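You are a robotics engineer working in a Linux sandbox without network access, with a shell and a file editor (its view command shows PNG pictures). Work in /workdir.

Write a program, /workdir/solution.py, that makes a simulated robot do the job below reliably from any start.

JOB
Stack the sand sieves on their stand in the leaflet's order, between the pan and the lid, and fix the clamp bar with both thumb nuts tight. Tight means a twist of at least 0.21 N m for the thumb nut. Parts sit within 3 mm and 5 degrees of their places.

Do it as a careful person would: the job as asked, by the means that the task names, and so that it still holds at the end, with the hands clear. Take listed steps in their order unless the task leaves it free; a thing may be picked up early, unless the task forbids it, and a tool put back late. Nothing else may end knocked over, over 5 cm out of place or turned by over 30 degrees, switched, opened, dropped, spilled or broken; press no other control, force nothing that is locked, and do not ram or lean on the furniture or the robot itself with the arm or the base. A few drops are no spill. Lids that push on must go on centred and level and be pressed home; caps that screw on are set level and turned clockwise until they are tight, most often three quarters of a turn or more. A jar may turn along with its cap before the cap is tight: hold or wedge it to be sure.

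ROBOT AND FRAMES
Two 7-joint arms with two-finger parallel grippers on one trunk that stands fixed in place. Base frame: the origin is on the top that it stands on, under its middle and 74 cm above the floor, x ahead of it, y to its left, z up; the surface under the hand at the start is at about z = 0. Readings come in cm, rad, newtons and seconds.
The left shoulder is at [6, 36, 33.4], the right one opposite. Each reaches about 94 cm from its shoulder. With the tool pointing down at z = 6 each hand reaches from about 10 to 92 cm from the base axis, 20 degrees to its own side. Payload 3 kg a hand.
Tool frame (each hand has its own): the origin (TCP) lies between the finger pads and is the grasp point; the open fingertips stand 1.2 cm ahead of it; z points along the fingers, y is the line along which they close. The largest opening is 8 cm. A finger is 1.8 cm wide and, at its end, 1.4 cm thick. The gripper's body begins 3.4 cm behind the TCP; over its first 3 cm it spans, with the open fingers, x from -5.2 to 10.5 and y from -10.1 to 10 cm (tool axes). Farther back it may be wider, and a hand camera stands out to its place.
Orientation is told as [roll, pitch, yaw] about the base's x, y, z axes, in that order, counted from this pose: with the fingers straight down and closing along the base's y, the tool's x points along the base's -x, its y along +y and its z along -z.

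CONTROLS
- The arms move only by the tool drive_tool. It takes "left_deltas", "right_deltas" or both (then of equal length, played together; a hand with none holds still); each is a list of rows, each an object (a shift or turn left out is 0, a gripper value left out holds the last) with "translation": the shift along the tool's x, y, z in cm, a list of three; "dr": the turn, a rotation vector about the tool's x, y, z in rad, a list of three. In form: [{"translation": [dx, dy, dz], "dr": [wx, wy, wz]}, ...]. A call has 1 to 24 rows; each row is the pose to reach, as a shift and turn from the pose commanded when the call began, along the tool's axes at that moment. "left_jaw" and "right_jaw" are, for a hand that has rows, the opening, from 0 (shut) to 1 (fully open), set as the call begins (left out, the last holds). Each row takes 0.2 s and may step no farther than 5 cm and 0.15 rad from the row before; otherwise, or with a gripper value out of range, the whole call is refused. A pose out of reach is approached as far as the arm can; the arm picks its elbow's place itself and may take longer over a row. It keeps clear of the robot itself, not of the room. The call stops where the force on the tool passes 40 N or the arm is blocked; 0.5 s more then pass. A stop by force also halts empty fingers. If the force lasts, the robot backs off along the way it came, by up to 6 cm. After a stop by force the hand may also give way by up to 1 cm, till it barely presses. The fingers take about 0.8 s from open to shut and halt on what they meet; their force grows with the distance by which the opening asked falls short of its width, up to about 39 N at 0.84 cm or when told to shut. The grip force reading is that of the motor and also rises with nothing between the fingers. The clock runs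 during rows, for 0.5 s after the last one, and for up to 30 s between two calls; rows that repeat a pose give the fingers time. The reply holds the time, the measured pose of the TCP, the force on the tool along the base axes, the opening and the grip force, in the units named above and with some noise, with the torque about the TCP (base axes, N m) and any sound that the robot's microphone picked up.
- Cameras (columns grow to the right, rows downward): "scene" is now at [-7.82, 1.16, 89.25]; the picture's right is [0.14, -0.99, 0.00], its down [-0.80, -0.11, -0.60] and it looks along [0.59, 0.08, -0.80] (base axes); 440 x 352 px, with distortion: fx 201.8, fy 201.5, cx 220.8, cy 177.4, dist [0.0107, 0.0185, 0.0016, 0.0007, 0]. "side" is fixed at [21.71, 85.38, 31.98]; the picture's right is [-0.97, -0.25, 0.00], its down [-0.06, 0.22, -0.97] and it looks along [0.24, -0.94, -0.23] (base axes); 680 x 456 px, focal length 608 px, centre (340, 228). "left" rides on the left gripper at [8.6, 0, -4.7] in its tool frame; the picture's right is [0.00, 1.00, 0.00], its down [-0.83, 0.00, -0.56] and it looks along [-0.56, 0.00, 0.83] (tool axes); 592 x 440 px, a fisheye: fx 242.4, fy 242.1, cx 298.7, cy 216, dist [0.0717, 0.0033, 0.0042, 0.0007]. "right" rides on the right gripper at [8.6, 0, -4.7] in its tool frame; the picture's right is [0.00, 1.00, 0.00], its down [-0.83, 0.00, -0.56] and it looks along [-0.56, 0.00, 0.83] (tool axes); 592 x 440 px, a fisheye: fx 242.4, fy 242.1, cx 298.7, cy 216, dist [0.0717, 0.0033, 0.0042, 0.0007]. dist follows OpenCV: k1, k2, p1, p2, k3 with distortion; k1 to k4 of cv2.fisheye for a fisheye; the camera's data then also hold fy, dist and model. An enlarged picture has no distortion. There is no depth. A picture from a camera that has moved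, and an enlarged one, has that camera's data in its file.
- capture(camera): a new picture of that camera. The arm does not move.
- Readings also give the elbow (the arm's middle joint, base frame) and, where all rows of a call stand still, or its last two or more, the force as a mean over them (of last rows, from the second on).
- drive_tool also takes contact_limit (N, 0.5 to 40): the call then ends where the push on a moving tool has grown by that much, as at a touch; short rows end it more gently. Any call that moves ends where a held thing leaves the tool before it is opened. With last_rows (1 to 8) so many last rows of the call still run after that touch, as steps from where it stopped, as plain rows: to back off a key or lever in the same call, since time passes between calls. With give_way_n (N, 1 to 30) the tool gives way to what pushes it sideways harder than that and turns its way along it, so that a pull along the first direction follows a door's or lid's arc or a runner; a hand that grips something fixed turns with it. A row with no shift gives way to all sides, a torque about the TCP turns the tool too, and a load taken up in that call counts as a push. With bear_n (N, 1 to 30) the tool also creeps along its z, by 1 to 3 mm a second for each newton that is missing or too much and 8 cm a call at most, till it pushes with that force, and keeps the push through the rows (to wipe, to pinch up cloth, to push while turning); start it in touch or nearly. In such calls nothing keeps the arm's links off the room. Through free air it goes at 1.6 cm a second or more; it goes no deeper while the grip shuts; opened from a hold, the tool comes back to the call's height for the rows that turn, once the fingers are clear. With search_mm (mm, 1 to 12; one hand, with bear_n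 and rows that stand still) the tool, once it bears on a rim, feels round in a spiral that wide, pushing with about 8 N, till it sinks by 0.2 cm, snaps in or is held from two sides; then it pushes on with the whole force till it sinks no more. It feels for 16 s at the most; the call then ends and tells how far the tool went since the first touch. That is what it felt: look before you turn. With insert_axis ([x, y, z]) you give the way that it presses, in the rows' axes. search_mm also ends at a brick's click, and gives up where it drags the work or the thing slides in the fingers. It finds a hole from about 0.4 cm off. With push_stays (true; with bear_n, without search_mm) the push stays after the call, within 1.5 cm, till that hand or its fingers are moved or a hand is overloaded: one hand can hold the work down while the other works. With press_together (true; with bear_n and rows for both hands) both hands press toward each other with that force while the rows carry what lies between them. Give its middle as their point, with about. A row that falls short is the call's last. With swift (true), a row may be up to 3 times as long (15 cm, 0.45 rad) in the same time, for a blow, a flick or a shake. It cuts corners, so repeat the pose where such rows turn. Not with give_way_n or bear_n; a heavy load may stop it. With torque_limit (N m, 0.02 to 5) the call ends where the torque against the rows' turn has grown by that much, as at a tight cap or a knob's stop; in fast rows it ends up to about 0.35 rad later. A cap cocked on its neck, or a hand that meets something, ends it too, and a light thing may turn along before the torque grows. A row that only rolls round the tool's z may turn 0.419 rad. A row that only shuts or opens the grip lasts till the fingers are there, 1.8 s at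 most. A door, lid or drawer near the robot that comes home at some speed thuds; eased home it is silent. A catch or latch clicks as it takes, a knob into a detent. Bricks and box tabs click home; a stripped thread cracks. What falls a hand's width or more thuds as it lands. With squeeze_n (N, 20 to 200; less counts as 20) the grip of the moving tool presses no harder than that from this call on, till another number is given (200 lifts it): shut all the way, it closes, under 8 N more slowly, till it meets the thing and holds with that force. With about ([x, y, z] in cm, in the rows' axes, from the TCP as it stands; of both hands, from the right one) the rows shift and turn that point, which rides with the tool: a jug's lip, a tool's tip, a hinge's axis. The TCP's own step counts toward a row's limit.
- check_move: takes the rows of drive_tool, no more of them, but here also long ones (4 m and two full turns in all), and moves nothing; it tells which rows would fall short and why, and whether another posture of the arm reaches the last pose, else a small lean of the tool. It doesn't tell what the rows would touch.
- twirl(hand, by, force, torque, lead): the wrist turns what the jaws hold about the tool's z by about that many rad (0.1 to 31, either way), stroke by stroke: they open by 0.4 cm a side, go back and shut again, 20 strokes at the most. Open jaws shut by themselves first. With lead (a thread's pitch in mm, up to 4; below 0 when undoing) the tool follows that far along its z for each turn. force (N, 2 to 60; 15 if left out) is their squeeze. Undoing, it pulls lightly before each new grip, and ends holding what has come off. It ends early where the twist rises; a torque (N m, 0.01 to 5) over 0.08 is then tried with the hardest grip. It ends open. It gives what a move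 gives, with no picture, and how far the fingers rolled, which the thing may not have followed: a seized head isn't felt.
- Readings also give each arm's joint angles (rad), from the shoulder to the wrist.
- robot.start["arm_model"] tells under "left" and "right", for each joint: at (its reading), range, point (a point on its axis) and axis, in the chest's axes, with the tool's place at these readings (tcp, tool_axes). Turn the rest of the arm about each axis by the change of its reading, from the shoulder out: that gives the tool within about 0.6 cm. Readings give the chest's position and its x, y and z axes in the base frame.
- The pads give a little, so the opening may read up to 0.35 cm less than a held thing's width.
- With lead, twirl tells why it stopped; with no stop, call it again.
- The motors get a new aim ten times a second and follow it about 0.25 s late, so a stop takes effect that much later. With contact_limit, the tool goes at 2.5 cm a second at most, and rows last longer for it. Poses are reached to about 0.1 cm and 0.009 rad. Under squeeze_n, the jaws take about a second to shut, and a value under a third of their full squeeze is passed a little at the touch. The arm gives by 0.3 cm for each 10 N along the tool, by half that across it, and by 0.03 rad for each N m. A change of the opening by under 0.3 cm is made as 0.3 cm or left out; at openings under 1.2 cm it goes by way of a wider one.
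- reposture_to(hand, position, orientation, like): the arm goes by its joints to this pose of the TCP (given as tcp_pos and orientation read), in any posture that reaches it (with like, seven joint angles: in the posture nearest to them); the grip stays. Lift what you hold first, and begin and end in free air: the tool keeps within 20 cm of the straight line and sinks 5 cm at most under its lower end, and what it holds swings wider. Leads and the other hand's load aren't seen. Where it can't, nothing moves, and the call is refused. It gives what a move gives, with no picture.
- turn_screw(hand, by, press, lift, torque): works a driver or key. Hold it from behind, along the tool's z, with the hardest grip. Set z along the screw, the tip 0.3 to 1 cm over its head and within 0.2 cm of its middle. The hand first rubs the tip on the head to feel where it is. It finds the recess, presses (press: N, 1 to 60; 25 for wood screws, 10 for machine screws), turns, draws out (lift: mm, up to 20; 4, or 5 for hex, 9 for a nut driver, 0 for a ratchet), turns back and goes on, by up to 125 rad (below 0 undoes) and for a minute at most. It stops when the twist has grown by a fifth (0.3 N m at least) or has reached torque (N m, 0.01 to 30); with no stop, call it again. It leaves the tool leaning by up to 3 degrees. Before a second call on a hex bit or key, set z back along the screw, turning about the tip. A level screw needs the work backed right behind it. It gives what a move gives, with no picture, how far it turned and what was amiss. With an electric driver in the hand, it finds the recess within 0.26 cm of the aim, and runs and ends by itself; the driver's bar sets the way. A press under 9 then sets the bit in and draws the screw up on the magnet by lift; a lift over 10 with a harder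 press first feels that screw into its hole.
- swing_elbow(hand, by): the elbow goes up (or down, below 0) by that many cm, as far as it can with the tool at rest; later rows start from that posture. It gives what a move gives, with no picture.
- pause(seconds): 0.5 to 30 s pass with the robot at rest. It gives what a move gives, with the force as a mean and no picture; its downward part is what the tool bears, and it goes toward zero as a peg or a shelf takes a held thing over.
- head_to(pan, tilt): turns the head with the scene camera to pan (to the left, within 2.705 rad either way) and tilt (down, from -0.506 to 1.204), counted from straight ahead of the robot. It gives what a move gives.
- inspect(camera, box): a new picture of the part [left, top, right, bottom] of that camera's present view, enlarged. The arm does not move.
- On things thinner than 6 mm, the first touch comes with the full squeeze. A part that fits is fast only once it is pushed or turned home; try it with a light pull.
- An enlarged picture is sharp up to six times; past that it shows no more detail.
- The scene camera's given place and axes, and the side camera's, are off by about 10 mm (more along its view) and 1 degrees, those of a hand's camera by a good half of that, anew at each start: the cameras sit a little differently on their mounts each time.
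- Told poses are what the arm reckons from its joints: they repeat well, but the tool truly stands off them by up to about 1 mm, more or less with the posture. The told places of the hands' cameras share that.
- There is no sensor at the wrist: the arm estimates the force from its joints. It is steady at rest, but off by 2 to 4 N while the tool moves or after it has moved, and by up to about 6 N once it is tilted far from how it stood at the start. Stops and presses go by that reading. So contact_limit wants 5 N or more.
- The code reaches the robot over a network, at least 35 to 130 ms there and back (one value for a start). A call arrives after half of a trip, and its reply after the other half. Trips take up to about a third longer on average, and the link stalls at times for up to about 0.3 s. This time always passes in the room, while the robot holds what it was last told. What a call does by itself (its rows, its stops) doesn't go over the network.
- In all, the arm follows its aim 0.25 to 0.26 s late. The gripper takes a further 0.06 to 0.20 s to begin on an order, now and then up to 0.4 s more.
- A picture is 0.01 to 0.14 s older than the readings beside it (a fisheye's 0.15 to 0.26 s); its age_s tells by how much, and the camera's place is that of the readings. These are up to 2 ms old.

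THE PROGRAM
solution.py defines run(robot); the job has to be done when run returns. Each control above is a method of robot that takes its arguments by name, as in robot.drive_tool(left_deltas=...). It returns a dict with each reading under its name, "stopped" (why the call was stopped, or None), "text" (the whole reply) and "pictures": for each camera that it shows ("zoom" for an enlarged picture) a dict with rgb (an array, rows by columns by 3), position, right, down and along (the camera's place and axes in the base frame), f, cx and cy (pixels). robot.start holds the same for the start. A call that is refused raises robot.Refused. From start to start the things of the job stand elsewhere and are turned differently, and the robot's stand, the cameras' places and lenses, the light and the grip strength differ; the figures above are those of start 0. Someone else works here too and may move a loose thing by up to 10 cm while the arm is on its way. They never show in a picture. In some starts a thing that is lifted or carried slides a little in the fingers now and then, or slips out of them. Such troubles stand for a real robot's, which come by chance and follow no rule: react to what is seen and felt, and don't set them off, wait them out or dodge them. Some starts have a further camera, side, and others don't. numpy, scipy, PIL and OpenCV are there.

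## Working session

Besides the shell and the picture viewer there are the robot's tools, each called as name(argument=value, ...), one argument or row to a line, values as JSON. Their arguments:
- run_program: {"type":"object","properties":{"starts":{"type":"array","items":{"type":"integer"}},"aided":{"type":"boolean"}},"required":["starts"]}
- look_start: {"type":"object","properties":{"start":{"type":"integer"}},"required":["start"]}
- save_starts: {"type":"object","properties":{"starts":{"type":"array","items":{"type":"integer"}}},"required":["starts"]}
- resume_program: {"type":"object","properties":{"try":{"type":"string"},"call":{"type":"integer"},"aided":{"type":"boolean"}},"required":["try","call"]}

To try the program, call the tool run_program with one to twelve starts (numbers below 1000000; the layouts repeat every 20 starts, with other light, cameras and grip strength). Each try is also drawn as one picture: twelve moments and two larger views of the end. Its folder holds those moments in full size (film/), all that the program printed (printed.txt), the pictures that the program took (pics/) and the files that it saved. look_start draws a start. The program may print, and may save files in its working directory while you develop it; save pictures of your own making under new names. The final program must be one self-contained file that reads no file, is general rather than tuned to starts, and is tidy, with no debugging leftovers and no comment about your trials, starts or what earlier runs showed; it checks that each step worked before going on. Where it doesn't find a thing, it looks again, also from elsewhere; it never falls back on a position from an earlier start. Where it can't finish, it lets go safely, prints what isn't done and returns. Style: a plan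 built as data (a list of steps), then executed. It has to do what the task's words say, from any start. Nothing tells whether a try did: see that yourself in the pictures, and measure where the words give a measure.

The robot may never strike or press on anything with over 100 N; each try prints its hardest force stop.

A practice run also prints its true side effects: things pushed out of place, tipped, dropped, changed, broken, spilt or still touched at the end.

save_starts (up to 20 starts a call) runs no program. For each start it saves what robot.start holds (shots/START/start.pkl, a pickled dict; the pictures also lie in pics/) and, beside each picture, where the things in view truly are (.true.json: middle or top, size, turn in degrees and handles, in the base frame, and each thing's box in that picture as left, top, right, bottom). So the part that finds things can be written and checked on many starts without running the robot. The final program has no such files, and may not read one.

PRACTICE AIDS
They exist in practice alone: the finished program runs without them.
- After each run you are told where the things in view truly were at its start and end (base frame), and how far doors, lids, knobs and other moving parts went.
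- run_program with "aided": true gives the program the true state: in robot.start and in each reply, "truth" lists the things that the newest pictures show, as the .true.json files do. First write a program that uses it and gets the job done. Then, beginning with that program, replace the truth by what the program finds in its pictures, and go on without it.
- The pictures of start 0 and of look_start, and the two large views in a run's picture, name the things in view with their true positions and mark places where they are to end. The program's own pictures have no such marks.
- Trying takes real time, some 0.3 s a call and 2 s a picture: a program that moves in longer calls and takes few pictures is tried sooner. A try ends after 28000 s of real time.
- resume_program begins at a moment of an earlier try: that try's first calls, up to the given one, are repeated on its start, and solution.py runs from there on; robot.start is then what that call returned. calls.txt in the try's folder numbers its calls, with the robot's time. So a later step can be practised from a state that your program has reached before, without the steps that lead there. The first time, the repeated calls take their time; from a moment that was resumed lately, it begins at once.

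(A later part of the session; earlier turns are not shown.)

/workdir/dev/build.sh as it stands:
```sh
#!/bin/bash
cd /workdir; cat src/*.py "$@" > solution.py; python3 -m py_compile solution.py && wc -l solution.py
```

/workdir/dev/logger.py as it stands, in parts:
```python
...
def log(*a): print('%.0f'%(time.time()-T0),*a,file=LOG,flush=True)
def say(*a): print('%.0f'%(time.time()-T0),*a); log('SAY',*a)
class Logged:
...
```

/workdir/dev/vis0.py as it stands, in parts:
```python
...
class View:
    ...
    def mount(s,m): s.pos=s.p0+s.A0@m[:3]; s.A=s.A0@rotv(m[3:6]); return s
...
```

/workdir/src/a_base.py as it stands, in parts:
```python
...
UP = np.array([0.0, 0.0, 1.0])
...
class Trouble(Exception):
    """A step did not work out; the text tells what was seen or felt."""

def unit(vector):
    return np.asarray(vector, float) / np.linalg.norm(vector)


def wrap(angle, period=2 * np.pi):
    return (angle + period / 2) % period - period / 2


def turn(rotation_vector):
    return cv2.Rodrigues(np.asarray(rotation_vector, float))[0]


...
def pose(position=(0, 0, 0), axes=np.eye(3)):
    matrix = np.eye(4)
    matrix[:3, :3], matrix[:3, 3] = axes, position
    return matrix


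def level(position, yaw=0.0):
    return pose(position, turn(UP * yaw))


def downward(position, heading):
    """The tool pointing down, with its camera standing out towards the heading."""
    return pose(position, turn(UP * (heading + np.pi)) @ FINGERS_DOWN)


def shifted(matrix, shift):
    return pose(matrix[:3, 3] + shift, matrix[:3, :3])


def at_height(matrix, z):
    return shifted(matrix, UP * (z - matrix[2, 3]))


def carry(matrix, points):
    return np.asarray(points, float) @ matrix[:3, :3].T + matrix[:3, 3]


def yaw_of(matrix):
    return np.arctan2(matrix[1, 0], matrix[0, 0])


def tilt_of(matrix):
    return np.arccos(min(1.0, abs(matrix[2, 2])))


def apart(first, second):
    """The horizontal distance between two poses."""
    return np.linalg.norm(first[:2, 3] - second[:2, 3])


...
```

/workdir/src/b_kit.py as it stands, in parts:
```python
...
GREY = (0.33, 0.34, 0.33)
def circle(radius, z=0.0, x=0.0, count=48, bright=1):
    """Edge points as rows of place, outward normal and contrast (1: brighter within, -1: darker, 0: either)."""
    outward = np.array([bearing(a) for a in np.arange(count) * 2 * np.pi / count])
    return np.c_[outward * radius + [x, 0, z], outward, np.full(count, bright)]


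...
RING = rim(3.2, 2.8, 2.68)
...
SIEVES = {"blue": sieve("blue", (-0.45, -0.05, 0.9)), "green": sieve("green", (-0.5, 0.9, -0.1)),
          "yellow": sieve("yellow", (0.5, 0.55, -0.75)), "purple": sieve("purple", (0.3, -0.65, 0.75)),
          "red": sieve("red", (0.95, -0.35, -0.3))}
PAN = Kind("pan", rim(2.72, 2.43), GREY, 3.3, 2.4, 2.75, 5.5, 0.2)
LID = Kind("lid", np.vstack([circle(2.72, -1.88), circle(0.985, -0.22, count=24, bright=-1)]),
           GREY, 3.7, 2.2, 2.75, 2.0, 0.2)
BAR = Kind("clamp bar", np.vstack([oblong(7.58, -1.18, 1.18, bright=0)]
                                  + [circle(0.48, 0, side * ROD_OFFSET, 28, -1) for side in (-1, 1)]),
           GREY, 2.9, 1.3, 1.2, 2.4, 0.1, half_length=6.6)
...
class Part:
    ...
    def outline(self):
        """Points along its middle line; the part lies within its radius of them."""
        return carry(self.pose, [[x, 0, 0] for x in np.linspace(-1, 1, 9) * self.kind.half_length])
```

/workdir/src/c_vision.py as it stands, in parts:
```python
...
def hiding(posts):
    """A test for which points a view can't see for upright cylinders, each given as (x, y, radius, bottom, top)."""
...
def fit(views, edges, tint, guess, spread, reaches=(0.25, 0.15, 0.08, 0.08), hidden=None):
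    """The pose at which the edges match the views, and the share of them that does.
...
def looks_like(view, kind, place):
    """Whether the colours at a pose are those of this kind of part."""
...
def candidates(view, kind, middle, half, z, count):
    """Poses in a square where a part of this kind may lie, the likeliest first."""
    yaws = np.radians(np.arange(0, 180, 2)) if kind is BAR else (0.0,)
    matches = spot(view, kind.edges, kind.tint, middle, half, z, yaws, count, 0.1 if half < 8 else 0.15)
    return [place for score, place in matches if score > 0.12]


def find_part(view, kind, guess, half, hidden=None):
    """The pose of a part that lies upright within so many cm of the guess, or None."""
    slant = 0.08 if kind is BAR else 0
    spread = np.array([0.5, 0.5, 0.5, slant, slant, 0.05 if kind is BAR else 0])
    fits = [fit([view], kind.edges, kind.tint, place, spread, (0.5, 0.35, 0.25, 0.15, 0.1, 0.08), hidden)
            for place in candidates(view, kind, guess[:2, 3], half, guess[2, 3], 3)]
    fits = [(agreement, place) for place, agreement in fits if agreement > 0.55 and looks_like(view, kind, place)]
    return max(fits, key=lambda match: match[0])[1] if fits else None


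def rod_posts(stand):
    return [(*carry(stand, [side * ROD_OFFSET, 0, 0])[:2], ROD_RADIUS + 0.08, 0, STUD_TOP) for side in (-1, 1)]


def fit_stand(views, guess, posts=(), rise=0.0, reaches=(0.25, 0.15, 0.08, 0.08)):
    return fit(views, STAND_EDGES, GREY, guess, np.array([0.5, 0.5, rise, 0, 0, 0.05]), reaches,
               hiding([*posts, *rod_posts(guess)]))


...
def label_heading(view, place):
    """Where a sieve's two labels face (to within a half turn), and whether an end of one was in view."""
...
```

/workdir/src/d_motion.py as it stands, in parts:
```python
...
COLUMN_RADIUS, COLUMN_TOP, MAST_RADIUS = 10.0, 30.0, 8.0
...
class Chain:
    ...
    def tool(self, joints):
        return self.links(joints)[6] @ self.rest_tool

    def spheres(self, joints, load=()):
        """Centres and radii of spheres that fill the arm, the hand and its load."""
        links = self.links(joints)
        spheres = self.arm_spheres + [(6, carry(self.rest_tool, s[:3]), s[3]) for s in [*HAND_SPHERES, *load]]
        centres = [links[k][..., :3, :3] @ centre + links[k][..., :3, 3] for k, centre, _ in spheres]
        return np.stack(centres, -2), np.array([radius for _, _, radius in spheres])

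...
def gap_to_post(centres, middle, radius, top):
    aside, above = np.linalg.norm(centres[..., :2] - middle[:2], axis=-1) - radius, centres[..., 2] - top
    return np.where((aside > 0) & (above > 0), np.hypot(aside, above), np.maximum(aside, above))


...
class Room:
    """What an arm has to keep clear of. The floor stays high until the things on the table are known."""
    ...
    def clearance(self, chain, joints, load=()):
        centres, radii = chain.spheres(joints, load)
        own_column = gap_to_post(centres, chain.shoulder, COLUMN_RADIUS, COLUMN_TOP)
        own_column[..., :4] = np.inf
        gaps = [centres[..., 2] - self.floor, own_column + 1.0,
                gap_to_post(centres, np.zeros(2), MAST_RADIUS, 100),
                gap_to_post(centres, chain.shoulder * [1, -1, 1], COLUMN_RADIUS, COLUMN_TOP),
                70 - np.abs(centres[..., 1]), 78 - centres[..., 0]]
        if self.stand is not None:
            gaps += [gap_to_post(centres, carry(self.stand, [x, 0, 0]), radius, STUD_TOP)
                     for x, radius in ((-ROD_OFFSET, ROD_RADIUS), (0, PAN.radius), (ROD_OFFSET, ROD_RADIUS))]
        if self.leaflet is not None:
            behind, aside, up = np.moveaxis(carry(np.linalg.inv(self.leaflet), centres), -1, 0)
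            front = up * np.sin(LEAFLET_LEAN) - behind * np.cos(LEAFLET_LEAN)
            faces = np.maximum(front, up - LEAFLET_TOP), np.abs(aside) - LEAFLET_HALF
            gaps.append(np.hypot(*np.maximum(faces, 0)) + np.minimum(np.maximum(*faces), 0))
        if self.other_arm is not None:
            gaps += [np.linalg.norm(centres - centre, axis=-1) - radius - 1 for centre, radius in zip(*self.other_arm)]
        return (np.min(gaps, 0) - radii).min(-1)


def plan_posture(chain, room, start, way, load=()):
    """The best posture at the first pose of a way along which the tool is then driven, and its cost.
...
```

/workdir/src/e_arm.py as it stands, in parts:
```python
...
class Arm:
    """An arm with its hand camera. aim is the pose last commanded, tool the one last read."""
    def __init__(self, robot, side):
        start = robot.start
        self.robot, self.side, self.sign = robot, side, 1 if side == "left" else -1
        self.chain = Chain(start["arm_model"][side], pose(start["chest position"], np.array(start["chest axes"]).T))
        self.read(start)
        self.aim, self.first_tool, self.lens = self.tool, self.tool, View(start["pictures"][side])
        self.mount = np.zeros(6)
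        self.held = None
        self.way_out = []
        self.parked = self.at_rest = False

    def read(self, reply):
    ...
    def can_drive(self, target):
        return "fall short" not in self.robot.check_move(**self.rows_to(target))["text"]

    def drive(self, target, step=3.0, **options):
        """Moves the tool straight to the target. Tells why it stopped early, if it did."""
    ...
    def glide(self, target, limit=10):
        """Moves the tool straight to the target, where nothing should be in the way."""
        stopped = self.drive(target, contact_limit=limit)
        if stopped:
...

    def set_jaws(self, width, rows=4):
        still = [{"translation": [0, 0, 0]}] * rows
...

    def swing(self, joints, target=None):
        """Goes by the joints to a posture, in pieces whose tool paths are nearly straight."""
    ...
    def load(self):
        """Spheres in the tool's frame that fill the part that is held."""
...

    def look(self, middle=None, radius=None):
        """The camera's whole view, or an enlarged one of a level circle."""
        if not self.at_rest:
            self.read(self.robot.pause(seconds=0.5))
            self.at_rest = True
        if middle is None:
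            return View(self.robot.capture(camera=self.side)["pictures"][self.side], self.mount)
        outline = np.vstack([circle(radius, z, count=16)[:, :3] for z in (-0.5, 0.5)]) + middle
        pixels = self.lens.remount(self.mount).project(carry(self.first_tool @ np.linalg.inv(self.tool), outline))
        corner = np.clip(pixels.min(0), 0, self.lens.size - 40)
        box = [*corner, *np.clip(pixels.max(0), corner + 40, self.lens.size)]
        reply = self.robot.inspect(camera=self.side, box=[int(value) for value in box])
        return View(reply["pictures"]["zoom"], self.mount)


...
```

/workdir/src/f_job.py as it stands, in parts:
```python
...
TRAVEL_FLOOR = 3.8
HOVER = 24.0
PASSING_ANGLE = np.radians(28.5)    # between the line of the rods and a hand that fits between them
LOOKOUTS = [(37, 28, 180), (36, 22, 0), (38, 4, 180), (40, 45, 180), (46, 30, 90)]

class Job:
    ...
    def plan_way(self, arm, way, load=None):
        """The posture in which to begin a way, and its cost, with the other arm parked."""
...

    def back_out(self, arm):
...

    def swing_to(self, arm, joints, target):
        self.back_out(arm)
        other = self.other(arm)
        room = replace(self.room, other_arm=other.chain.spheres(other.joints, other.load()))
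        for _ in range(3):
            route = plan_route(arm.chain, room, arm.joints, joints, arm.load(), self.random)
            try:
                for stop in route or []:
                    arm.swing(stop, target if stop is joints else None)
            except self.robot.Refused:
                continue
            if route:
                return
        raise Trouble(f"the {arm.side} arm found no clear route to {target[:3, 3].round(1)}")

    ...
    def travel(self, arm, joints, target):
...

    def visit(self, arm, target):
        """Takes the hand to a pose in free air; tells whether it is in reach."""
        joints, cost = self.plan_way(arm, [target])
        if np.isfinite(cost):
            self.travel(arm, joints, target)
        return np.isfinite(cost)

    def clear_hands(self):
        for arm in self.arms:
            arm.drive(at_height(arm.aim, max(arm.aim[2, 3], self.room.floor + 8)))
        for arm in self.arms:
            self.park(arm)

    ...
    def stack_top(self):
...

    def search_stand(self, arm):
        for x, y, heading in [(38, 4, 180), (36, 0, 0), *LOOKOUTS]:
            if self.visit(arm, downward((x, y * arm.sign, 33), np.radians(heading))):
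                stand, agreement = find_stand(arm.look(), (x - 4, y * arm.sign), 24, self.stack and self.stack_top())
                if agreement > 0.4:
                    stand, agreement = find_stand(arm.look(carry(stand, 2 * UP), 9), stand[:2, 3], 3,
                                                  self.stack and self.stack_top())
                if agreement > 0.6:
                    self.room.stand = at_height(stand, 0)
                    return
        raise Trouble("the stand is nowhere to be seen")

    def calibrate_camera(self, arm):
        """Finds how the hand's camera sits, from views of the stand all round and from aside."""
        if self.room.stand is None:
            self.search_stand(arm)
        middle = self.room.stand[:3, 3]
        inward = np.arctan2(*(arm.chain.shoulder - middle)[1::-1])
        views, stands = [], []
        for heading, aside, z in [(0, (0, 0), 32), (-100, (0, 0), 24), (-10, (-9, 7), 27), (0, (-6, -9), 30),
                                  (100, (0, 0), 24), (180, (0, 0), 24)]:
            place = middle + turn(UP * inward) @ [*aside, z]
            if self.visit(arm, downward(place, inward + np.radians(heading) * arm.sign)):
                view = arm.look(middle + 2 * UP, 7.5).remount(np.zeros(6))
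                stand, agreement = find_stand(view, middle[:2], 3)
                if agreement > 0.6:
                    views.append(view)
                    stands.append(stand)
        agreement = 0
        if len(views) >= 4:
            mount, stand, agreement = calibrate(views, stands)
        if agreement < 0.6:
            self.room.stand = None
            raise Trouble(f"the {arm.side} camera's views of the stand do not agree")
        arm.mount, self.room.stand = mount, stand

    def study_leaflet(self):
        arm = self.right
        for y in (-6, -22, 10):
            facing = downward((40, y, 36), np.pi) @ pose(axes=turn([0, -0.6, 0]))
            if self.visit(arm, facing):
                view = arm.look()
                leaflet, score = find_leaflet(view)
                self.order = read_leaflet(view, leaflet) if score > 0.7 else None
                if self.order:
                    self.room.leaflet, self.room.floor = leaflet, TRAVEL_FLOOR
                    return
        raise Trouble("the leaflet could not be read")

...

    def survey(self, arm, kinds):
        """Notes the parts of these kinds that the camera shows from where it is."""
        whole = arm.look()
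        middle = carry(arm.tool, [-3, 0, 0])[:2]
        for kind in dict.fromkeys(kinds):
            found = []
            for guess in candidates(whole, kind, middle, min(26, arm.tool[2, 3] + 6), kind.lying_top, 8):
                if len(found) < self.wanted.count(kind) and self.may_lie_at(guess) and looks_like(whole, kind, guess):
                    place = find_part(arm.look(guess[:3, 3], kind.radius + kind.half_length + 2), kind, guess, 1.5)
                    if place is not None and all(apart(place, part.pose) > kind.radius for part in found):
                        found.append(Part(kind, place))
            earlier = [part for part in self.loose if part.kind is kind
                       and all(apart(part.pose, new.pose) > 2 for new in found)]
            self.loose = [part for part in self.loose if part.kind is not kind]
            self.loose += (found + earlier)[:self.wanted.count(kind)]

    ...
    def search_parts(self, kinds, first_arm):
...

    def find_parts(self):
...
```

```bash
cd /workdir && python3 - <<'E'
p='/workdir/src/d_motion.py'; s=open(p).read()
s=s.replace("gap_to_post(centres, chain.shoulder * [1, -1, 1], COLUMN_RADIUS, COLUMN_TOP),","gap_to_post(centres, chain.shoulder * [1, -1, 1], COLUMN_RADIUS + 5, COLUMN_TOP + 12),")
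open(p,'w').write(s)

p='/workdir/src/c_vision.py'; s=open(p).read()
old=s[s.index("def find_part("):s.index("def rod_posts")]
new='''def find_part(view, kind, guess, half, posts=(), slant=0.0):
    """The pose of a part within so many cm of the guess and about so far off level, or None."""
    spread = np.array([0.5, 0.5, 0.5, slant, slant, 0] if kind is not BAR else [0.5, 0.5, 0.5, 0.05, 0.05, 0.05])
    guesses = [guess]
    for place in candidates(view, kind, guess[:2, 3], half, guess[2, 3], 3):
        yaw = wrap(yaw_of(place) - yaw_of(guess), np.pi) if kind is BAR else 0
        guesses.append(level(place[:3, 3], yaw_of(guess) + yaw))
    fits = [fit([view], kind.edges, kind.tint, place, spread, (0.5, 0.35, 0.25, 0.15, 0.1, 0.08), hiding(posts))
            for place in guesses]
    fits = [(agreement, place) for place, agreement in fits if agreement > 0.55 and looks_like(view, kind, place)]
    return max(fits, key=lambda match: match[0])[1] if fits else None


'''
s=s.replace(old,new); open(p,'w').write(s)

p='/workdir/src/e_arm.py'; s=open(p).read()
s=s.replace('''        outline = np.vstack([circle(radius, z, count=16)[:, :3] for z in (-0.5, 0.5)]) + middle
''','''        outline = np.vstack([circle(radius, z, count=16)[:, :3] + point
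                             for z in (-0.5, 0.5) for point in np.atleast_2d(middle)])
''').replace("an enlarged one of a level circle.","an enlarged one of level circles round one or more points.")
s=s.replace('''    def look(self,''','''    def posts(self):
        """The fingers, as upright cylinders that hide what is behind them."""
        tips = carry(self.tool, [[0, side * (self.opening / 2 + 0.9), 1.2] for side in (-1, 1)])
        return [(x, y, 1.2, z, z + 5) for x, y, z in tips]

    def look(self,''')
open(p,'w').write(s)

p='/workdir/src/f_job.py'; s=open(p).read()
old=s[s.index("    def visit("):s.index("    def clear_hands")]
new='''    def visit(self, arm, target):
        """Takes the hand to a pose in free air; tells whether it got there."""
        joints, cost = self.plan_way(arm, [target])
        try:
            if np.isfinite(cost):
                self.travel(arm, joints, target)
        except NoRoute:
            return False
        return np.isfinite(cost)

'''
s=s.replace(old,new).replace('raise Trouble(f"the {arm.side} arm found no clear route','raise NoRoute(f"the {arm.side} arm found no clear route')
s=s.replace('''                    self.room.stand = at_height(stand, 0)
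''','''                    self.room.stand, self.room.floor = at_height(stand, 0), TRAVEL_FLOOR
''')
s=s.replace('''        for heading, aside, z in [(0, (0, 0), 32), (-100, (0, 0), 24), (-10, (-9, 7), 27), (0, (-6, -9), 30),
                                  (100, (0, 0), 24), (180, (0, 0), 24)]:
            place = middle + turn(UP * inward) @ [*aside, z]
''','''        for heading, nearer, aside, z in CALIBRATION_VIEWS:
            place = middle + turn(UP * inward) @ [nearer, -aside * arm.sign, z]
''')
s=s.replace('''LOOKOUTS = [''','''CALIBRATION_VIEWS = [(-100, 0, 0, 24), (-10, 12, 0, 30), (0, -2, 12, 27), (10, 0, 0, 33), (90, 0, 0, 24), (180, 0, 0, 24)]
LOOKOUTS = [''')
s=s.replace("self.room.leaflet, self.room.floor = leaflet, TRAVEL_FLOOR","self.room.leaflet = leaflet")
s=s.replace('''                    place = find_part(arm.look(guess[:3, 3], kind.radius + kind.half_length + 2), kind, guess, 1.5)
                    if place is not None and all(apart(place, part.pose) > kind.radius for part in found):
                        found.append(Part(kind, place))
''','''                    part = Part(kind, guess)
                    if self.look_closely(arm, part) and all(apart(part.pose, f.pose) > kind.radius for f in found):
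                        found.append(part)
''')
s=s.replace('''    def survey(self''','''    def look_closely(self, arm, part):
        """Measures a loose part anew; tells whether it still lies about where it was."""
        view = arm.look(part.outline(), part.kind.radius + 1.5)
        place = find_part(view, part.kind, part.pose, 1.5, arm.posts())
        if place is not None:
            part.pose = place
            if part.kind in SIEVES.values():
                heading, seen = label_heading(view, place)
                if seen or not part.label_seen:
                    part.pose, part.label_seen = level(place[:3, 3], heading - np.pi / 2), seen
        return place is not None

    def survey(self''')
s=s.rstrip('\n')+'''

    # ---- picking up

    def ways_to_grasp(self, arm, part):
        """Ways down to a loose part with room for the fingers, each with a cost."""
        kind, yaw = part.kind, yaw_of(part.pose)
        if kind is BAR:
            headings = [(yaw, 0), (yaw + np.pi, 0)]
        else:
            labelled = kind in SIEVES.values()
            headings = [(heading, 1.5 * labelled) for heading in np.radians(np.arange(0, 360, 20))]
            headings += [(yaw + angle, 0) for angle in PASSING_ANGLES if labelled]
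        outward = (part.pose[:3, 3] - arm.chain.shoulder) * [1, 1, 0]
        for heading, cost in headings:
            grasp = downward(part.pose[:3, 3] - UP * kind.grip_depth, heading)
            fingers = carry(grasp, [[0, side * (kind.grip_width + JAW_ROOM + 1.6) / 2, 0] for side in (-1, 1)])
            room = min([np.linalg.norm((other.outline()[:, None] - fingers)[..., :2], axis=2).min() - other.kind.radius
                        for other in self.loose if other is not part] + [3])
            if room < 1.2:
                continue
            cost += 0.2 * (3 - room)
            if np.linalg.norm(outward) < 21.5:
                gate = shifted(at_height(grasp, 7.7), 22.5 * unit(outward) - outward)
                yield [gate, at_height(grasp, 6.3), grasp], cost
            else:
                yield [at_height(grasp, 10.5), grasp], cost
                yield [at_height(grasp, 7.7), grasp], cost + 0.2

    def ways_to_seat(self, seat, kind):
        """The tool's ways down to where a part is to sit."""
        angles = (0, np.pi) if kind is BAR else PASSING_ANGLES
        ends = [downward(seat[:3, 3] - UP * kind.grip_depth, yaw_of(seat) + angle) for angle in angles]
        return [[at_height(end, HOVER), end] for end in ends]

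    def plan_grasp(self, kind, seat):
        """The arm, part, posture and way that serve best to fetch a part of this kind for its seat."""
        options = []
        for arm in self.arms:
            seating = min(self.plan_way(arm, way, kind.spheres())[1] for way in self.ways_to_seat(seat, kind))
            for part in [part for part in self.loose if part.kind is kind and np.isfinite(seating)]:
                stretch = max(0, np.linalg.norm((part.pose[:3, 3] - arm.chain.shoulder)[:2]) - 45) / 20
                for way, cost in self.ways_to_grasp(arm, part):
                    joints, effort = self.plan_way(arm, way, kind.spheres())
                    options.append((seating + stretch + cost + effort, arm, part, joints, way))
        best = min(options, key=lambda option: option[0], default=[np.inf])
        if not np.isfinite(best[0]):
            raise Trouble(f"no hand can take the {kind.name} from where it lies to its place")
        return best[1:]

    def reach_over(self, kind, seat):
        """Brings a hand over a part of this kind and gives the arm, the part and the pose of the grasp."""
        for _ in range(6):
            if not any(part.kind is kind for part in self.loose):
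                self.search_parts([kind], self.left if kind in SIEVES.values() else self.right)
            arm, part, joints, way = self.plan_grasp(kind, seat)
            self.travel(arm, joints, way[0])
            arm.set_jaws(kind.grip_width + JAW_ROOM, 1)
            for before, above in zip(way, way[1:-1]):
                arm.way_out.append(before)
                arm.drive(above)
            planned = part.pose
            if not self.look_closely(arm, part):
                self.loose.remove(part)
                continue
            twist = wrap(yaw_of(part.pose) - yaw_of(planned), np.pi)
            grasp = downward(part.pose[:3, 3] - UP * kind.grip_depth, yaw_of(way[-1]) + twist)
            if apart(part.pose, planned) < 1.0 and abs(twist) < 0.2 and arm.can_drive(grasp):
                return arm, part, grasp
        raise Trouble(f"no hand got over the {kind.name}")

    def pick_up(self, kind, seat):
        arm, part, grasp = self.reach_over(kind, seat)
        above = at_height(grasp, arm.aim[2, 3])
        arm.drive(above)
        arm.way_out.append(above)
        arm.glide(grasp)
        arm.set_jaws(0, 5)
        if abs(arm.opening - kind.grip_width) > 0.5:
            raise Trouble(f"the fingers shut to {arm.opening} cm on the {kind.name}")
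        self.loose.remove(part)
        arm.held, part.in_hand = part, np.linalg.inv(arm.tool) @ part.pose
        self.back_out(arm)
        self.look_at_held(arm)
        return arm

    def look_at_held(self, arm, view=None):
        """Measures how the part sits in the fingers."""
        part = arm.held
        part.pose = arm.tool @ part.in_hand
        view = view or arm.look(part.outline(), part.kind.radius + 0.8)
        place = find_part(view, part.kind, part.pose, 1.0, arm.posts(), slant=0.1)
        if place is None:
            raise Trouble(f"the {part.kind.name} is not seen in the fingers")
        part.pose, part.in_hand = place, np.linalg.inv(arm.tool) @ place

    # ---- stacking

    def look_at_stand(self, arm):
        guess = self.room.stand
        view = arm.look(carry(guess, 2 * UP), 7.5)
        stack = [(*guess[:2, 3], PAN.radius + 0.1, 0, self.stack_top())] if self.stack else []
        stand, agreement = fit_stand([view], guess, stack, 0, (0.5, 0.35, 0.25, 0.15, 0.08, 0.08))
        if agreement < 0.55:
            raise Trouble("the stand is not where it was")
        self.room.stand = stand

    def hover(self, arm, seat):
        """Brings the held part over its seat, facing as the leaflet shows it where it can."""
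        part, options = arm.held, []
        for way in self.ways_to_seat(seat, part.kind):
            joints, cost = self.plan_way(arm, way)
            askew = abs(wrap(yaw_of(way[-1] @ part.in_hand) - yaw_of(seat), np.pi))
            options.append((cost + 2 * askew * part.label_seen, joints, way[0]))
        _, joints, target = min(options, key=lambda option: option[0])
        self.travel(arm, joints, target)

    def aligned(self, arm, seat, lift):
        """The aim that puts the held part so far over the seat, allowing for how the arm lags its aim."""
        error = seat[:3, 3] + UP * lift - (arm.tool @ arm.held.in_hand)[:3, 3]
        return shifted(arm.aim, error)

    def stack_part(self, kind):
        seat = at_height(self.room.stand, self.stack_top() + kind.rise)
        arm = self.pick_up(kind, seat)
        part = arm.held
        self.hover(arm, seat)
        self.look_at_stand(arm)
        seat = at_height(self.room.stand, seat[2, 3])
        self.look_at_held(arm)
        arm.drive(self.aligned(arm, seat, part.pose[2, 3] - seat[2, 3]))
        arm.way_out.append(arm.aim)
        arm.glide(self.aligned(arm, seat, 4))
        below = self.stack[-1] if self.stack else None
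        view = arm.look([seat[:3, 3] + 4 * UP, seat[:3, 3] - kind.rise * UP], 3.8)
        self.look_at_held(arm, view)
        posts = [*arm.posts(), *rod_posts(self.room.stand), (*part.pose[:2, 3], 2.85, part.pose[2, 3] - 2.8, part.pose[2, 3])]
        edges, tint, guess = (below.kind.edges, below.kind.tint, below.pose) if below else (RING, GREY, self.room.stand)
        place, agreement = fit([view], edges, tint, guess, np.array([0.3, 0.3, 0.02, 0, 0, 0]), hidden=hiding(posts))
        say('  inhand', part.in_hand[:3, 3], 'tilt %.1f' % np.degrees(tilt_of(part.pose)), 'below-guess', (place - guess)[:3, 3], agreement)
        if agreement > 0.5:
            seat = pose([*place[:2, 3], seat[2, 3]], seat[:3, :3])
        arm.glide(self.aligned(arm, seat, 1.2))
        stopped = arm.drive(self.aligned(arm, seat, -0.6), step=0.2, contact_limit=8)
        say('  seated', (arm.tool @ part.in_hand - seat)[:3, 3], arm.force, stopped)
        part.pose = arm.tool @ part.in_hand
        arm.set_jaws(kind.grip_width + 1.2)
        arm.held = None
        arm.glide(shifted(arm.aim, 4 * UP))
        view = arm.look(part.pose[:3, 3], 4)
        place = find_part(view, kind, part.pose, 0.5, [*arm.posts(), *rod_posts(self.room.stand)], slant=0.05)
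        say('  after', None if place is None else ((place - seat)[:3, 3], place[2, 3], np.degrees(tilt_of(place))))
        part.pose = part.pose if place is None else level(place[:3, 3])
        self.stack.append(part)
        self.wanted.remove(kind)
        self.back_out(arm)


'''
s=s.replace('''PASSING_ANGLE = np.radians(28.5)    # between the line of the rods and a hand that fits between them''','''JAW_ROOM = 1.8
PASSING_ANGLES = np.radians([-28.5, 28.5, 151.5, 208.5])    # off the line of the rods, at which a hand fits between them''')
open(p,'w').write(s)
p='/workdir/src/a_base.py'; s=open(p).read()
s=s.replace('''def unit(''','''class NoRoute(Trouble):
    """An arm can't get to a posture."""


def unit(''',1); open(p,'w').write(s)
E
cat >> dev/logger.py <<'E'
def truth_of(j,name):
    t=getattr(j.robot,'truth',None) or j.robot.start.get('truth') or []
    t=t['things'] if isinstance(t,dict) else t
    return [(x['centre'],x['yaw'],x.get('tilt')) for x in t if name in x['name']]
def snap(j,tag):
    d=dict(room=(j.room.floor,j.room.stand,j.room.leaflet),order=j.order,wanted=[k.name for k in j.wanted],
           loose=[(p.kind.name,p.pose,p.label_seen) for p in j.loose],stack=[(p.kind.name,p.pose,p.label_seen) for p in j.stack],
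           arms=[(a.mount,a.aim,a.parked,a.way_out,a.held and (a.held.kind.name,a.held.pose,a.held.label_seen,a.held.in_hand)) for a in j.arms],
           start={k:v for k,v in j.robot.start.items() if k!='truth'},call=j.robot.n)
    d['start']['pictures']={k:dict(v,rgb=v['rgb'][:0] if 0 else np.zeros_like(v['rgb'])) for k,v in d['start']['pictures'].items() if k in('left','right')}
    import gzip; pickle.dump(d,gzip.open(f'snap_{tag}.pkl.gz','wb')); log('SNAP',tag,'call',j.robot.n)
def restore(robot,path):
    import gzip; d=pickle.load(gzip.open(path)); now=robot.start; r=Logged(robot); r.start=d['start']; r.n=d['call']; j=Job(r)
    K={k.name:k for k in j.wanted}
    j.room.floor,j.room.stand,j.room.leaflet=d['room']; j.order=d['order']; j.wanted=[K[n] for n in d['wanted']]
    j.loose=[Part(K[n],*a) for n,*a in d['loose']]; j.stack=[Part(K[n],*a) for n,*a in d['stack']]
    rep=robot.pause(seconds=0.5)
    for a,(m,aim,pk,wo,h) in zip(j.arms,d['arms']):
        a.read(rep); a.mount,a.aim,a.parked,a.way_out=m,aim,pk,wo; a.held=h and Part(K[h[0]],*h[1:])
    return j
E
cat > dev/x1.py <<'E'
def run(robot):
    j=Job(Logged(robot))
    j.clear_hands(); j.study_leaflet(); say(j.order,carry(j.room.leaflet,[9.65,0,0]),np.degrees(yaw_of(j.room.leaflet)))
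    for a in (j.left,j.right):
        j.calibrate_camera(a); say(a.side,a.mount[:3],np.degrees(a.mount[3:]),j.room.stand[:3,3],np.degrees(yaw_of(j.room.stand)))
    j.find_parts()
    for p in j.loose: say(p.kind.name,p.pose[:3,3],np.degrees([yaw_of(p.pose),tilt_of(p.pose)]),p.label_seen)
    snap(j,'found')
    for k in [PAN]+[SIEVES[c] for c in j.order]+[LID]:
        say(k.name); j.stack_part(k); snap(j,k.name.split()[0])
E
dev/build.sh dev/logger.py dev/x1.py
```

```text
1137 solution.py
```

run_program(
  starts=[0],
)

```text
start 0: the program crashed; ended at 113 s after 82 calls; force stops 0; side effects: sv pan is still touched; picture: runs/012_start0/film.png
truly, at the start (base frame, cm): sieve stand middle [34.8, 1.3, 9.6], turned -100.0 degrees; sieve pan middle [27.3, -26.3, 2.1], turned -69.0 degrees; blue sieve middle [45.4, 20.8, 2.2], turned -17.0 degrees; green sieve middle [31.1, 34.3, 2.2], turned -92.0 degrees; yellow sieve middle [43.5, 35.7, 2.2], turned -150.0 degrees; purple sieve middle [30.5, 20.3, 2.2], turned -92.0 degrees; red sieve middle [37.8, 27.0, 2.2], turned -92.0 degrees; sieve lid middle [31.6, -37.5, 2.3], turned -69.0 degrees; clamp bar middle [42.6, -26.9, 2.3], turned -69.0 degrees; thumb nut middle [34.7, -25.1, 1.7], turned -69.0 degrees; thumb nut middle [39.0, -33.6, 1.7], turned -152.0 degrees; sieve leaflet middle [62.6, -6.5, 13.3], turned -90.0 degrees; clamp board middle [35.1, -29.8, 1.0], turned -69.0 degrees; sieve board middle [37.8, 27.0, 0.5], turned -92.0 degrees
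truly, at the end (base frame, cm): sieve stand middle [34.8, 1.3, 9.6], turned -100.0 degrees; sieve pan middle [27.4, -26.3, 9.5], turned -69.0 degrees; blue sieve middle [45.4, 20.8, 2.2], turned -17.0 degrees; green sieve middle [31.1, 34.3, 2.2], turned -92.0 degrees; yellow sieve middle [43.5, 35.7, 2.2], turned -150.0 degrees; purple sieve middle [30.5, 20.3, 2.2], turned -92.0 degrees; red sieve middle [37.8, 27.0, 2.2], turned -92.0 degrees; sieve lid middle [31.6, -37.5, 2.3], turned -69.0 degrees; clamp bar middle [42.6, -26.9, 2.3], turned -69.0 degrees; thumb nut middle [34.7, -25.1, 1.7], turned -69.0 degrees; thumb nut middle [39.0, -33.6, 1.7], turned -152.0 degrees; clamp board middle [35.1, -29.8, 1.0], turned -69.0 degrees; sieve leaflet middle [62.6, -6.5, 13.3], turned -90.0 degrees
12 ['blue', 'green', 'yellow', 'purple', 'red'] [63.15 -6.25  0.  ] 0.0
60 left [-0.2   0.26  0.98] [0.93 0.99 0.31] [34.85  1.31 -0.04] -99.46307647355147
99 right [-0.14  0.35 -0.09] [ 0.83 -0.07 -0.54] [34.74  1.35  0.  ] -99.46554985982043
132 pan [ 27.33 -26.31   3.47] [-0.  0.] False
132 lid [ 31.58 -37.46   3.78] [-0.  0.] False
132 clamp bar [ 42.53 -26.9    2.84] [111.09   0.37] False
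132 thumb nut [ 34.54 -25.16   3.03] [-0.  0.] False
132 thumb nut [ 38.79 -33.52   2.97] [0. 0.] False
132 blue sieve [45.31 20.9   3.69] [-14.5   0. ] True
132 green sieve [31.11 34.28  3.65] [-48.75   0.  ] False
132 yellow sieve [43.35 35.65  3.66] [-148.5    0. ] False
132 purple sieve [30.53 20.42  3.64] [-25.   0.] False
132 red sieve [37.74 27.06  3.66] [-92.25   0.  ] False
132 pan
Traceback (most recent call last):
  File "solution.py", line 1137, in run
    say(k.name); j.stack_part(k); snap(j,k.name.split()[0])
                 ~~~~~~~~~~~~^^^
  File "solution.py", line 1052, in stack_part
    self.hover(arm, seat)
    ~~~~~~~~~~^^^^^^^^^^^
  File "solution.py", line 1041, in hover
    self.travel(arm, joints, target)
    ~~~~~~~~~~~^^^^^^^^^^^^^^^^^^^^^
  File "solution.py", line 810, in travel
    self.swing_to(arm, joints, target)
    ~~~~~~~~~~~~~^^^^^^^^^^^^^^^^^^^^^
  File "solution.py", line 801, in swing_to
    raise NoRoute(f"the {arm.side} arm found no clear route to {target[:3, 3].round(1)}")
<run_path>.NoRoute: the right arm found no clear route to [34.7  1.4 24. ]
```

```bash
cd /workdir && cut -c1-400 runs/012_start0/log.txt | tail -22
```

```text
132 SAY green sieve [31.11 34.28  3.65] [-48.75   0.  ] False
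132 SAY yellow sieve [43.35 35.65  3.66] [-148.5    0. ] False
132 SAY purple sieve [30.53 20.42  3.64] [-25.   0.] False
132 SAY red sieve [37.74 27.06  3.66] [-92.25   0.  ] False
132 SNAP found call 66
132 SAY pan
136 67 reposture_to {'hand': 'left', 'position': [36.0, 46.0, 50.0], 'orientation': [0.0, 0.0, -0.0], 'like': [-0.14, -0.76, -0.12, 2.31, -0.08, 1.58, -0.23]} -> t92.7 p[35.94, 45.95, 49.99] o[-0.004, -0.005, 0.0] q[-0.14 -0.76 -0.12  2.32 -0.07  1.58 -0.23] F[0.8, -0.2, 0.7] T[0.04, 0.19, 0.11] w8.0 []
139 68 reposture_to {'hand': 'right', 'position': [56.29, -25.19, 32.99], 'orientation': [0.8, -0.04, -0.72], 'like': [-0.36, -0.3, 0.5, 2.52, 1.33, 0.6, -0.18]} -> t95.4 p[56.36, -25.24, 32.97] o[0.805, -0.042, -0.716] q[-0.36 -0.29  0.5   2.51  1.33  0.6  -0.19] F[-1.3, 0.8, 2.0] T[0.03, 0.16, -0.07] w8.0 []
142 69 reposture_to {'hand': 'right', 'position': [27.33, -26.31, 10.5], 'orientation': [0.0, 0.0, -2.09], 'like': [-0.57, 0.16, 1.12, 2.72, 2.75, -0.38, -0.13]} -> t98.0 p[27.33, -26.36, 10.48] o[0.0, -0.002, -2.096] q[-0.58  0.17  1.13  2.72  2.73 -0.38 -0.11] F[0.2, 1.6, 0.1] T[-0.06, 0.05, -0.01] w8.0 []
143 70 drive_tool {'right_deltas': ([0, 0, 0], [0], 1), 'right_jaw': 0.91} -> t99.0 p[27.35, -26.35, 10.47] o[-0.002, -0.002, -2.096] q[-0.58  0.17  1.13  2.72  2.73 -0.38 -0.11] F[0.1, 1.7, 0.4] T[-0.07, 0.06, -0.04] w7.3 ["right joints allow a turn about the tool's z of: [2.269, -4.189]"]
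144 71 pause {'seconds': 0.5} ->  []
145 72 inspect {'camera': 'right', 'box': [229, 151, 372, 275]} ->  
145 73 check_move {'right_deltas': ([0.11, -0.01, 7.41], [0.0, 0.0, -0.0], 3)} ->  ['every row is in reach']
146 74 drive_tool {'right_deltas': ([0.11, -0.01, 0.0], [0.0, 0.0, -0.0], 1)} -> t101.0 p[27.44, -26.21, 10.48] o[-0.002, -0.002, -2.096] q[-0.56  0.17  1.13  2.72  2.72 -0.39 -0.1 ] F[-0.1, 0.0, 0.3] T[0.12, 0.0, -0.07] w7.3 ["right joints allow a turn about the tool's z of: [2.269, -4.189]"]
149 75 drive_tool {'right_deltas': ([0.0, 0.0, 7.41], [0.0, 0.0, 0.0], 3), 'contact_limit': 10} -> t104.5 p[27.36, -26.25, 3.11] o[-0.002, -0.002, -2.096] q[ 0.34  0.3   0.37  2.78  2.2  -0.13  0.58] F[-0.8, 1.4, -0.4] T[-0.07, -0.02, 0.02] w7.3 ["right joints allow a turn about the tool's z of: [2.269, -4.712]"]
153 76 drive_tool {'right_deltas': ([0, 0, 0], [0], 5), 'right_jaw': 0.0} -> t106.5 p[27.36, -26.25, 3.12] o[-0.002, -0.002, -2.096] q[ 0.34  0.3   0.37  2.78  2.2  -0.13  0.58] F[-0.8, 1.5, -0.1] T[-0.08, -0.01, 0.01] w5.35 ["right joints allow a turn about the tool's z of: [2.269, -4.712]"]
155 77 drive_tool {'right_deltas': ([0.0, 0.0, -7.41], [0.0, 0.0, 0.0], 3)} -> t107.9 p[27.39, -26.24, 10.52] o[-0.002, -0.002, -2.096] q[-0.67  0.2   1.26  2.73  2.63 -0.4   0.02] F[-0.4, 0.4, -1.3] T[0.02, 0.18, -0.18] w5.35 ["right joints allow a turn about the tool's z of: [2.269, -4.189]"]
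156 78 pause {'seconds': 0.5} ->  []
158 79 inspect {'camera': 'right', 'box': [203, 252, 397, 374]} ->  
161 80 reposture_to {'hand': 'right', 'position': [40.97, -18.5, 20.89], 'orientation': [0.57, -0.13, -1.0], 'like': [-0.19, -0.37, 1.0, 2.83, 1.74, 0.06, 0.1]} REFUSED it found no way there; nothing moved
164 81 reposture_to {'hand': 'right', 'position': [37.04, -24.69, 12.43], 'orientation': [0.33, -0.02, -1.21], 'like': [-0.5, -0.15, 1.22, 2.9, 1.69, 0.01, 0.25]} REFUSED it found no way there; nothing moved
166 82 reposture_to {'hand': 'right', 'position': [40.99, -11.01, 20.14], 'orientation': [0.62, 0.16, -0.88], 'like': [-0.32, -0.35, 1.09, 2.74, 1.84, 0.37, 0.04]} REFUSED it found no way there; nothing moved
```

```bash
cd /workdir && cat > dev/x2.py <<'E'
def run(robot):
    import gzip; d=pickle.load(gzip.open('/workdir/runs/012_start0/snap_found.pkl.gz')) if 0 else None
    r=Logged(robot); r.start=dict(robot.start); print('arm_model' in r.start)
    r.start.update(START); rep=robot.pause(seconds=0.5); r.start.update({k:v for k,v in rep.items() if k!='pictures'})
    a=Arm(r,'right'); q0=a.joints.copy(); T=a.tool.copy()
    def go(tag,q,target=None):
        try: a.swing(np.array(q),target); print(tag,'ok',a.joints,a.tool[:3,3]); return True
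        except robot.Refused as e: print(tag,'refused',e); return False
    def back(): go('back',q0,T)
    if go('q7',q0+[0,0,0,0,0,0,0.3]): back()
    if go('q1',q0+[0.1,0,0,0,0,0,0]): back()
    if go('q4',q0+[0,0,0,-0.2,0,0,0]): back()
    for q in ([-0.19, -0.37, 1.0, 2.83, 1.74, 0.06, 0.1],[-0.36, -0.3, 0.5, 2.52, 1.33, 0.6, -0.18],[-0.32, -0.35, 1.09, 2.74, 1.84, 0.37, 0.04],[-0.32, -0.35, 1.09, 2.6, 1.84, 0.37, 0.04],[-0.32, -0.2, 1.09, 2.6, 2.5, -0.3, 0.04]):
        if go(str(q),q): back()
    T2=downward((34.7,1.4,24),np.radians(-99.5-28.5)); q,c=plan_posture(a.chain,Room(3.8),a.joints,[T2]); go('hover',q,T2)
E
python3 - <<'E'
import pickle,numpy as np
s=pickle.load(open('/workdir/shots/0/start.pkl','rb'))
pics={k:{a:b for a,b in v.items() if a!='rgb'} for k,v in s['pictures'].items() if k in('left','right')}
open('/workdir/dev/x2s.py','w').write('START='+repr(dict(arm_model=s['arm_model'],pictures=pics))+"\nfor _p in START['pictures'].values(): _p['rgb']=np.zeros((440,592,3),np.uint8)\n")
E
dev/build.sh dev/logger.py dev/x2s.py dev/x2.py
```

```text
1144 solution.py
```

resume_program(
  try="runs/012_start0",
  call=78,
)

```text
start 0: the program crashed; ended at 109 s after 0 calls; force stops 0; side effects: sv pan is still touched; picture: runs/013_start0/film.png
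truly, at the start (base frame, cm): sieve stand middle [34.8, 1.3, 9.6], turned -100.0 degrees; sieve pan middle [27.3, -26.3, 2.1], turned -69.0 degrees; blue sieve middle [45.4, 20.8, 2.2], turned -17.0 degrees; green sieve middle [31.1, 34.3, 2.2], turned -92.0 degrees; yellow sieve middle [43.5, 35.7, 2.2], turned -150.0 degrees; purple sieve middle [30.5, 20.3, 2.2], turned -92.0 degrees; red sieve middle [37.8, 27.0, 2.2], turned -92.0 degrees; sieve lid middle [31.6, -37.5, 2.3], turned -69.0 degrees; clamp bar middle [42.6, -26.9, 2.3], turned -69.0 degrees; thumb nut middle [34.7, -25.1, 1.7], turned -69.0 degrees; thumb nut middle [39.0, -33.6, 1.7], turned -152.0 degrees; sieve leaflet middle [62.6, -6.5, 13.3], turned -90.0 degrees; clamp board middle [35.1, -29.8, 1.0], turned -69.0 degrees; sieve board middle [37.8, 27.0, 0.5], turned -92.0 degrees
truly, at the end (base frame, cm): sieve stand middle [34.8, 1.3, 9.6], turned -100.0 degrees; sieve pan middle [27.4, -26.3, 9.5], turned -69.0 degrees; blue sieve middle [45.4, 20.8, 2.2], turned -17.0 degrees; green sieve middle [31.1, 34.3, 2.2], turned -92.0 degrees; yellow sieve middle [43.5, 35.7, 2.2], turned -150.0 degrees; purple sieve middle [30.5, 20.3, 2.2], turned -92.0 degrees; red sieve middle [37.8, 27.0, 2.2], turned -92.0 degrees; sieve lid middle [31.6, -37.5, 2.3], turned -69.0 degrees; clamp bar middle [42.6, -26.9, 2.3], turned -69.0 degrees; thumb nut middle [34.7, -25.1, 1.7], turned -69.0 degrees; thumb nut middle [39.0, -33.6, 1.7], turned -152.0 degrees; clamp board middle [35.1, -29.8, 1.0], turned -69.0 degrees; sieve leaflet middle [62.6, -6.5, 13.3], turned -90.0 degrees
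': [51.79, -19.44, 0.41], 'tool_axes': [[-1.0, -0.0004, 0.0006], [-0.0004, 1.0, 0.0004], [-0.0006, 0.0004, -1.0]]}}, 'pictures': {'right': {'position': array([ 43.19, -19.41,  38.55]), 'right': array([-6.e-04,  1.e+00,  0.e+00]), 'down': array([8.273e-01, 5.000e-04, 5.619e-01]), 'along': array([ 5.619e-01,  4.000e-04, -8.273e-01]), 'f': 242.4, 'cx': 298.7, 'cy': 216.0, 'fy': 242.1, 'dist': array([0.0717, 0.0033, 0.0042, 0.0007]), 'model': 'fisheye', 'age_s': 0.184}, 'left': {'position': array([51.87, 33.06, 38.61]), 'right': array([1.4e-03, 1.0e+00, 9.0e-04]), 'down': array([ 0.8266, -0.0017,  0.5627]), 'along': array([ 5.627e-01, -1.000e-04, -8.266e-01]), 'f': 242.4, 'cx': 298.7, 'cy': 216.0, 'fy': 242.1, 'dist': array([0.0717, 0.0033, 0.0042, 0.0007]), 'model': 'fisheye', 'age_s': 0.186}}}
                                                                                                                                                                                                                                                                                                                                                                                                                                                                                                                                                                                                                                                                                                                                                                                                                                                                                                                                                                                                                                                                                                                                                                                                                                                                                                                                                                                                                                                                                                                                                                                                                                                       ^^^^^
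NameError: name 'array' is not defined. Did you mean: 'carry'? Or did you forget to import 'array'?
```

```bash
cd /workdir && sed -i '1i from numpy import array' dev/x2s.py && sed -i 's/^    import gzip; d=pickle.load(gzip.open(.*$/    import os; print(os.path.exists("\/workdir\/runs\/012_start0\/snap_found.pkl.gz"), os.getcwd(), os.listdir("."))/' dev/x2.py && dev/build.sh dev/logger.py dev/x2s.py dev/x2.py; ls runs/012_start0
```

```text
1145 solution.py
calls.txt
film
film.png
log.txt
pics
printed.txt
snap_found.pkl.gz
solution.py
```

resume_program(
  try="runs/012_start0",
  call=78,
)

```text
start 0: the program ran to its end; ended at 120 s after 14 calls; force stops 0; side effects: sv pan is still touched; picture: runs/014_start0/film.png
truly, at the start (base frame, cm): sieve stand middle [34.8, 1.3, 9.6], turned -100.0 degrees; sieve pan middle [27.3, -26.3, 2.1], turned -69.0 degrees; blue sieve middle [45.4, 20.8, 2.2], turned -17.0 degrees; green sieve middle [31.1, 34.3, 2.2], turned -92.0 degrees; yellow sieve middle [43.5, 35.7, 2.2], turned -150.0 degrees; purple sieve middle [30.5, 20.3, 2.2], turned -92.0 degrees; red sieve middle [37.8, 27.0, 2.2], turned -92.0 degrees; sieve lid middle [31.6, -37.5, 2.3], turned -69.0 degrees; clamp bar middle [42.6, -26.9, 2.3], turned -69.0 degrees; thumb nut middle [34.7, -25.1, 1.7], turned -69.0 degrees; thumb nut middle [39.0, -33.6, 1.7], turned -152.0 degrees; sieve leaflet middle [62.6, -6.5, 13.3], turned -90.0 degrees; clamp board middle [35.1, -29.8, 1.0], turned -69.0 degrees; sieve board middle [37.8, 27.0, 0.5], turned -92.0 degrees
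truly, at the end (base frame, cm): sieve stand middle [34.8, 1.3, 9.6], turned -100.0 degrees; sieve pan middle [27.4, -26.4, 9.6], turned -69.0 degrees; blue sieve middle [45.4, 20.8, 2.2], turned -17.0 degrees; green sieve middle [31.1, 34.3, 2.2], turned -92.0 degrees; yellow sieve middle [43.5, 35.7, 2.2], turned -150.0 degrees; purple sieve middle [30.5, 20.3, 2.2], turned -92.0 degrees; red sieve middle [37.8, 27.0, 2.2], turned -92.0 degrees; sieve lid middle [31.6, -37.5, 2.3], turned -69.0 degrees; clamp bar middle [42.6, -26.9, 2.3], turned -69.0 degrees; thumb nut middle [34.7, -25.1, 1.7], turned -69.0 degrees; thumb nut middle [39.0, -33.6, 1.7], turned -152.0 degrees; clamp board middle [35.1, -29.8, 1.0], turned -69.0 degrees; sieve leaflet middle [62.6, -6.5, 13.3], turned -90.0 degrees
True /workdir/runs/014_start0 ['log.txt', '.link', 'solution.py', 'printed.txt']
True
q7 ok [-0.67  0.2   1.25  2.73  2.63 -0.4   0.3 ] [ 27.38 -26.27  10.5 ]
back ok [-0.68  0.21  1.27  2.73  2.62 -0.4   0.03] [ 27.39 -26.25  10.56]
q1 ok [-0.59  0.21  1.29  2.73  2.6  -0.41  0.05] [ 26.31 -24.16  10.52]
back ok [-0.69  0.21  1.28  2.73  2.62 -0.4   0.02] [ 27.4  -26.25  10.57]
q4 ok [-0.69  0.21  1.28  2.53  2.6  -0.4   0.04] [ 36.35 -21.19  14.12]
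back ok [-0.7   0.21  1.29  2.73  2.62 -0.4   0.03] [ 27.36 -26.26  10.56]
[-0.19, -0.37, 1.0, 2.83, 1.74, 0.06, 0.1] refused it found no way there; nothing moved
[-0.36, -0.3, 0.5, 2.52, 1.33, 0.6, -0.18] refused it found no way there; nothing moved
[-0.32, -0.35, 1.09, 2.74, 1.84, 0.37, 0.04] refused it found no way there; nothing moved
[-0.32, -0.35, 1.09, 2.6, 1.84, 0.37, 0.04] refused it found no way there; nothing moved
[-0.32, -0.2, 1.09, 2.6, 2.5, -0.3, 0.04] ok [-0.34 -0.21  1.1   2.6   2.52 -0.29  0.02] [ 39.43 -19.62  20.64]
back ok [-0.67  0.2   1.25  2.73  2.63 -0.4   0.01] [ 27.4  -26.3   10.55]
hover refused it found no way there; nothing moved
```

```bash
cd /workdir && python3 - <<'E'
s=open('dev/x2.py').read()
s=s[:s.index("    if go('q7'")]+'''    def tl(q):
        P=a.chain.tool(np.linspace(q0,q,21)); return 'tilt end %.2f max %.2f zmin %.1f'%(np.arccos(-P[-1,2,2]),np.arccos(-P[:,2,2].max()),P[:,2,3].min())
    for q in (q0+[0,-0.1,0,-0.1,0,0.2,0],q0+[0,-0.1,0,-0.1,0,0.3,0],q0+[0,-0.1,0,-0.1,0,0.55,0],q0+[0,-0.3,0,-0.3,0,0,0],q0+[0,-0.3,0,-0.5,0,0,0],[-0.32, -0.2, 1.09, 2.6, 2.5, -0.3, 0.04],q0+[0,-0.1,0,-0.1,-0.8,0,0],q0+[0,-0.1,0,-0.1,-1.4,0,0],[-0.19, -0.37, 1.0, 2.83, 1.74, 0.06, 0.1],[-0.5, -0.15, 1.22, 2.9, 1.69, 0.01, 0.25]):
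        if go(str(np.array(q))+tl(q),q): back()
'''
s=s.replace("def back(): go('back',q0,T)","def back(): a.swing(q0,T)").replace("    import os; print(os.path.exists(\"/workdir/runs/012_start0/snap_found.pkl.gz\"), os.getcwd(), os.listdir(\".\"))\n","")
open('dev/x2.py','w').write(s)
E
dev/build.sh dev/logger.py dev/x2s.py dev/x2.py
```

```text
1142 solution.py
```

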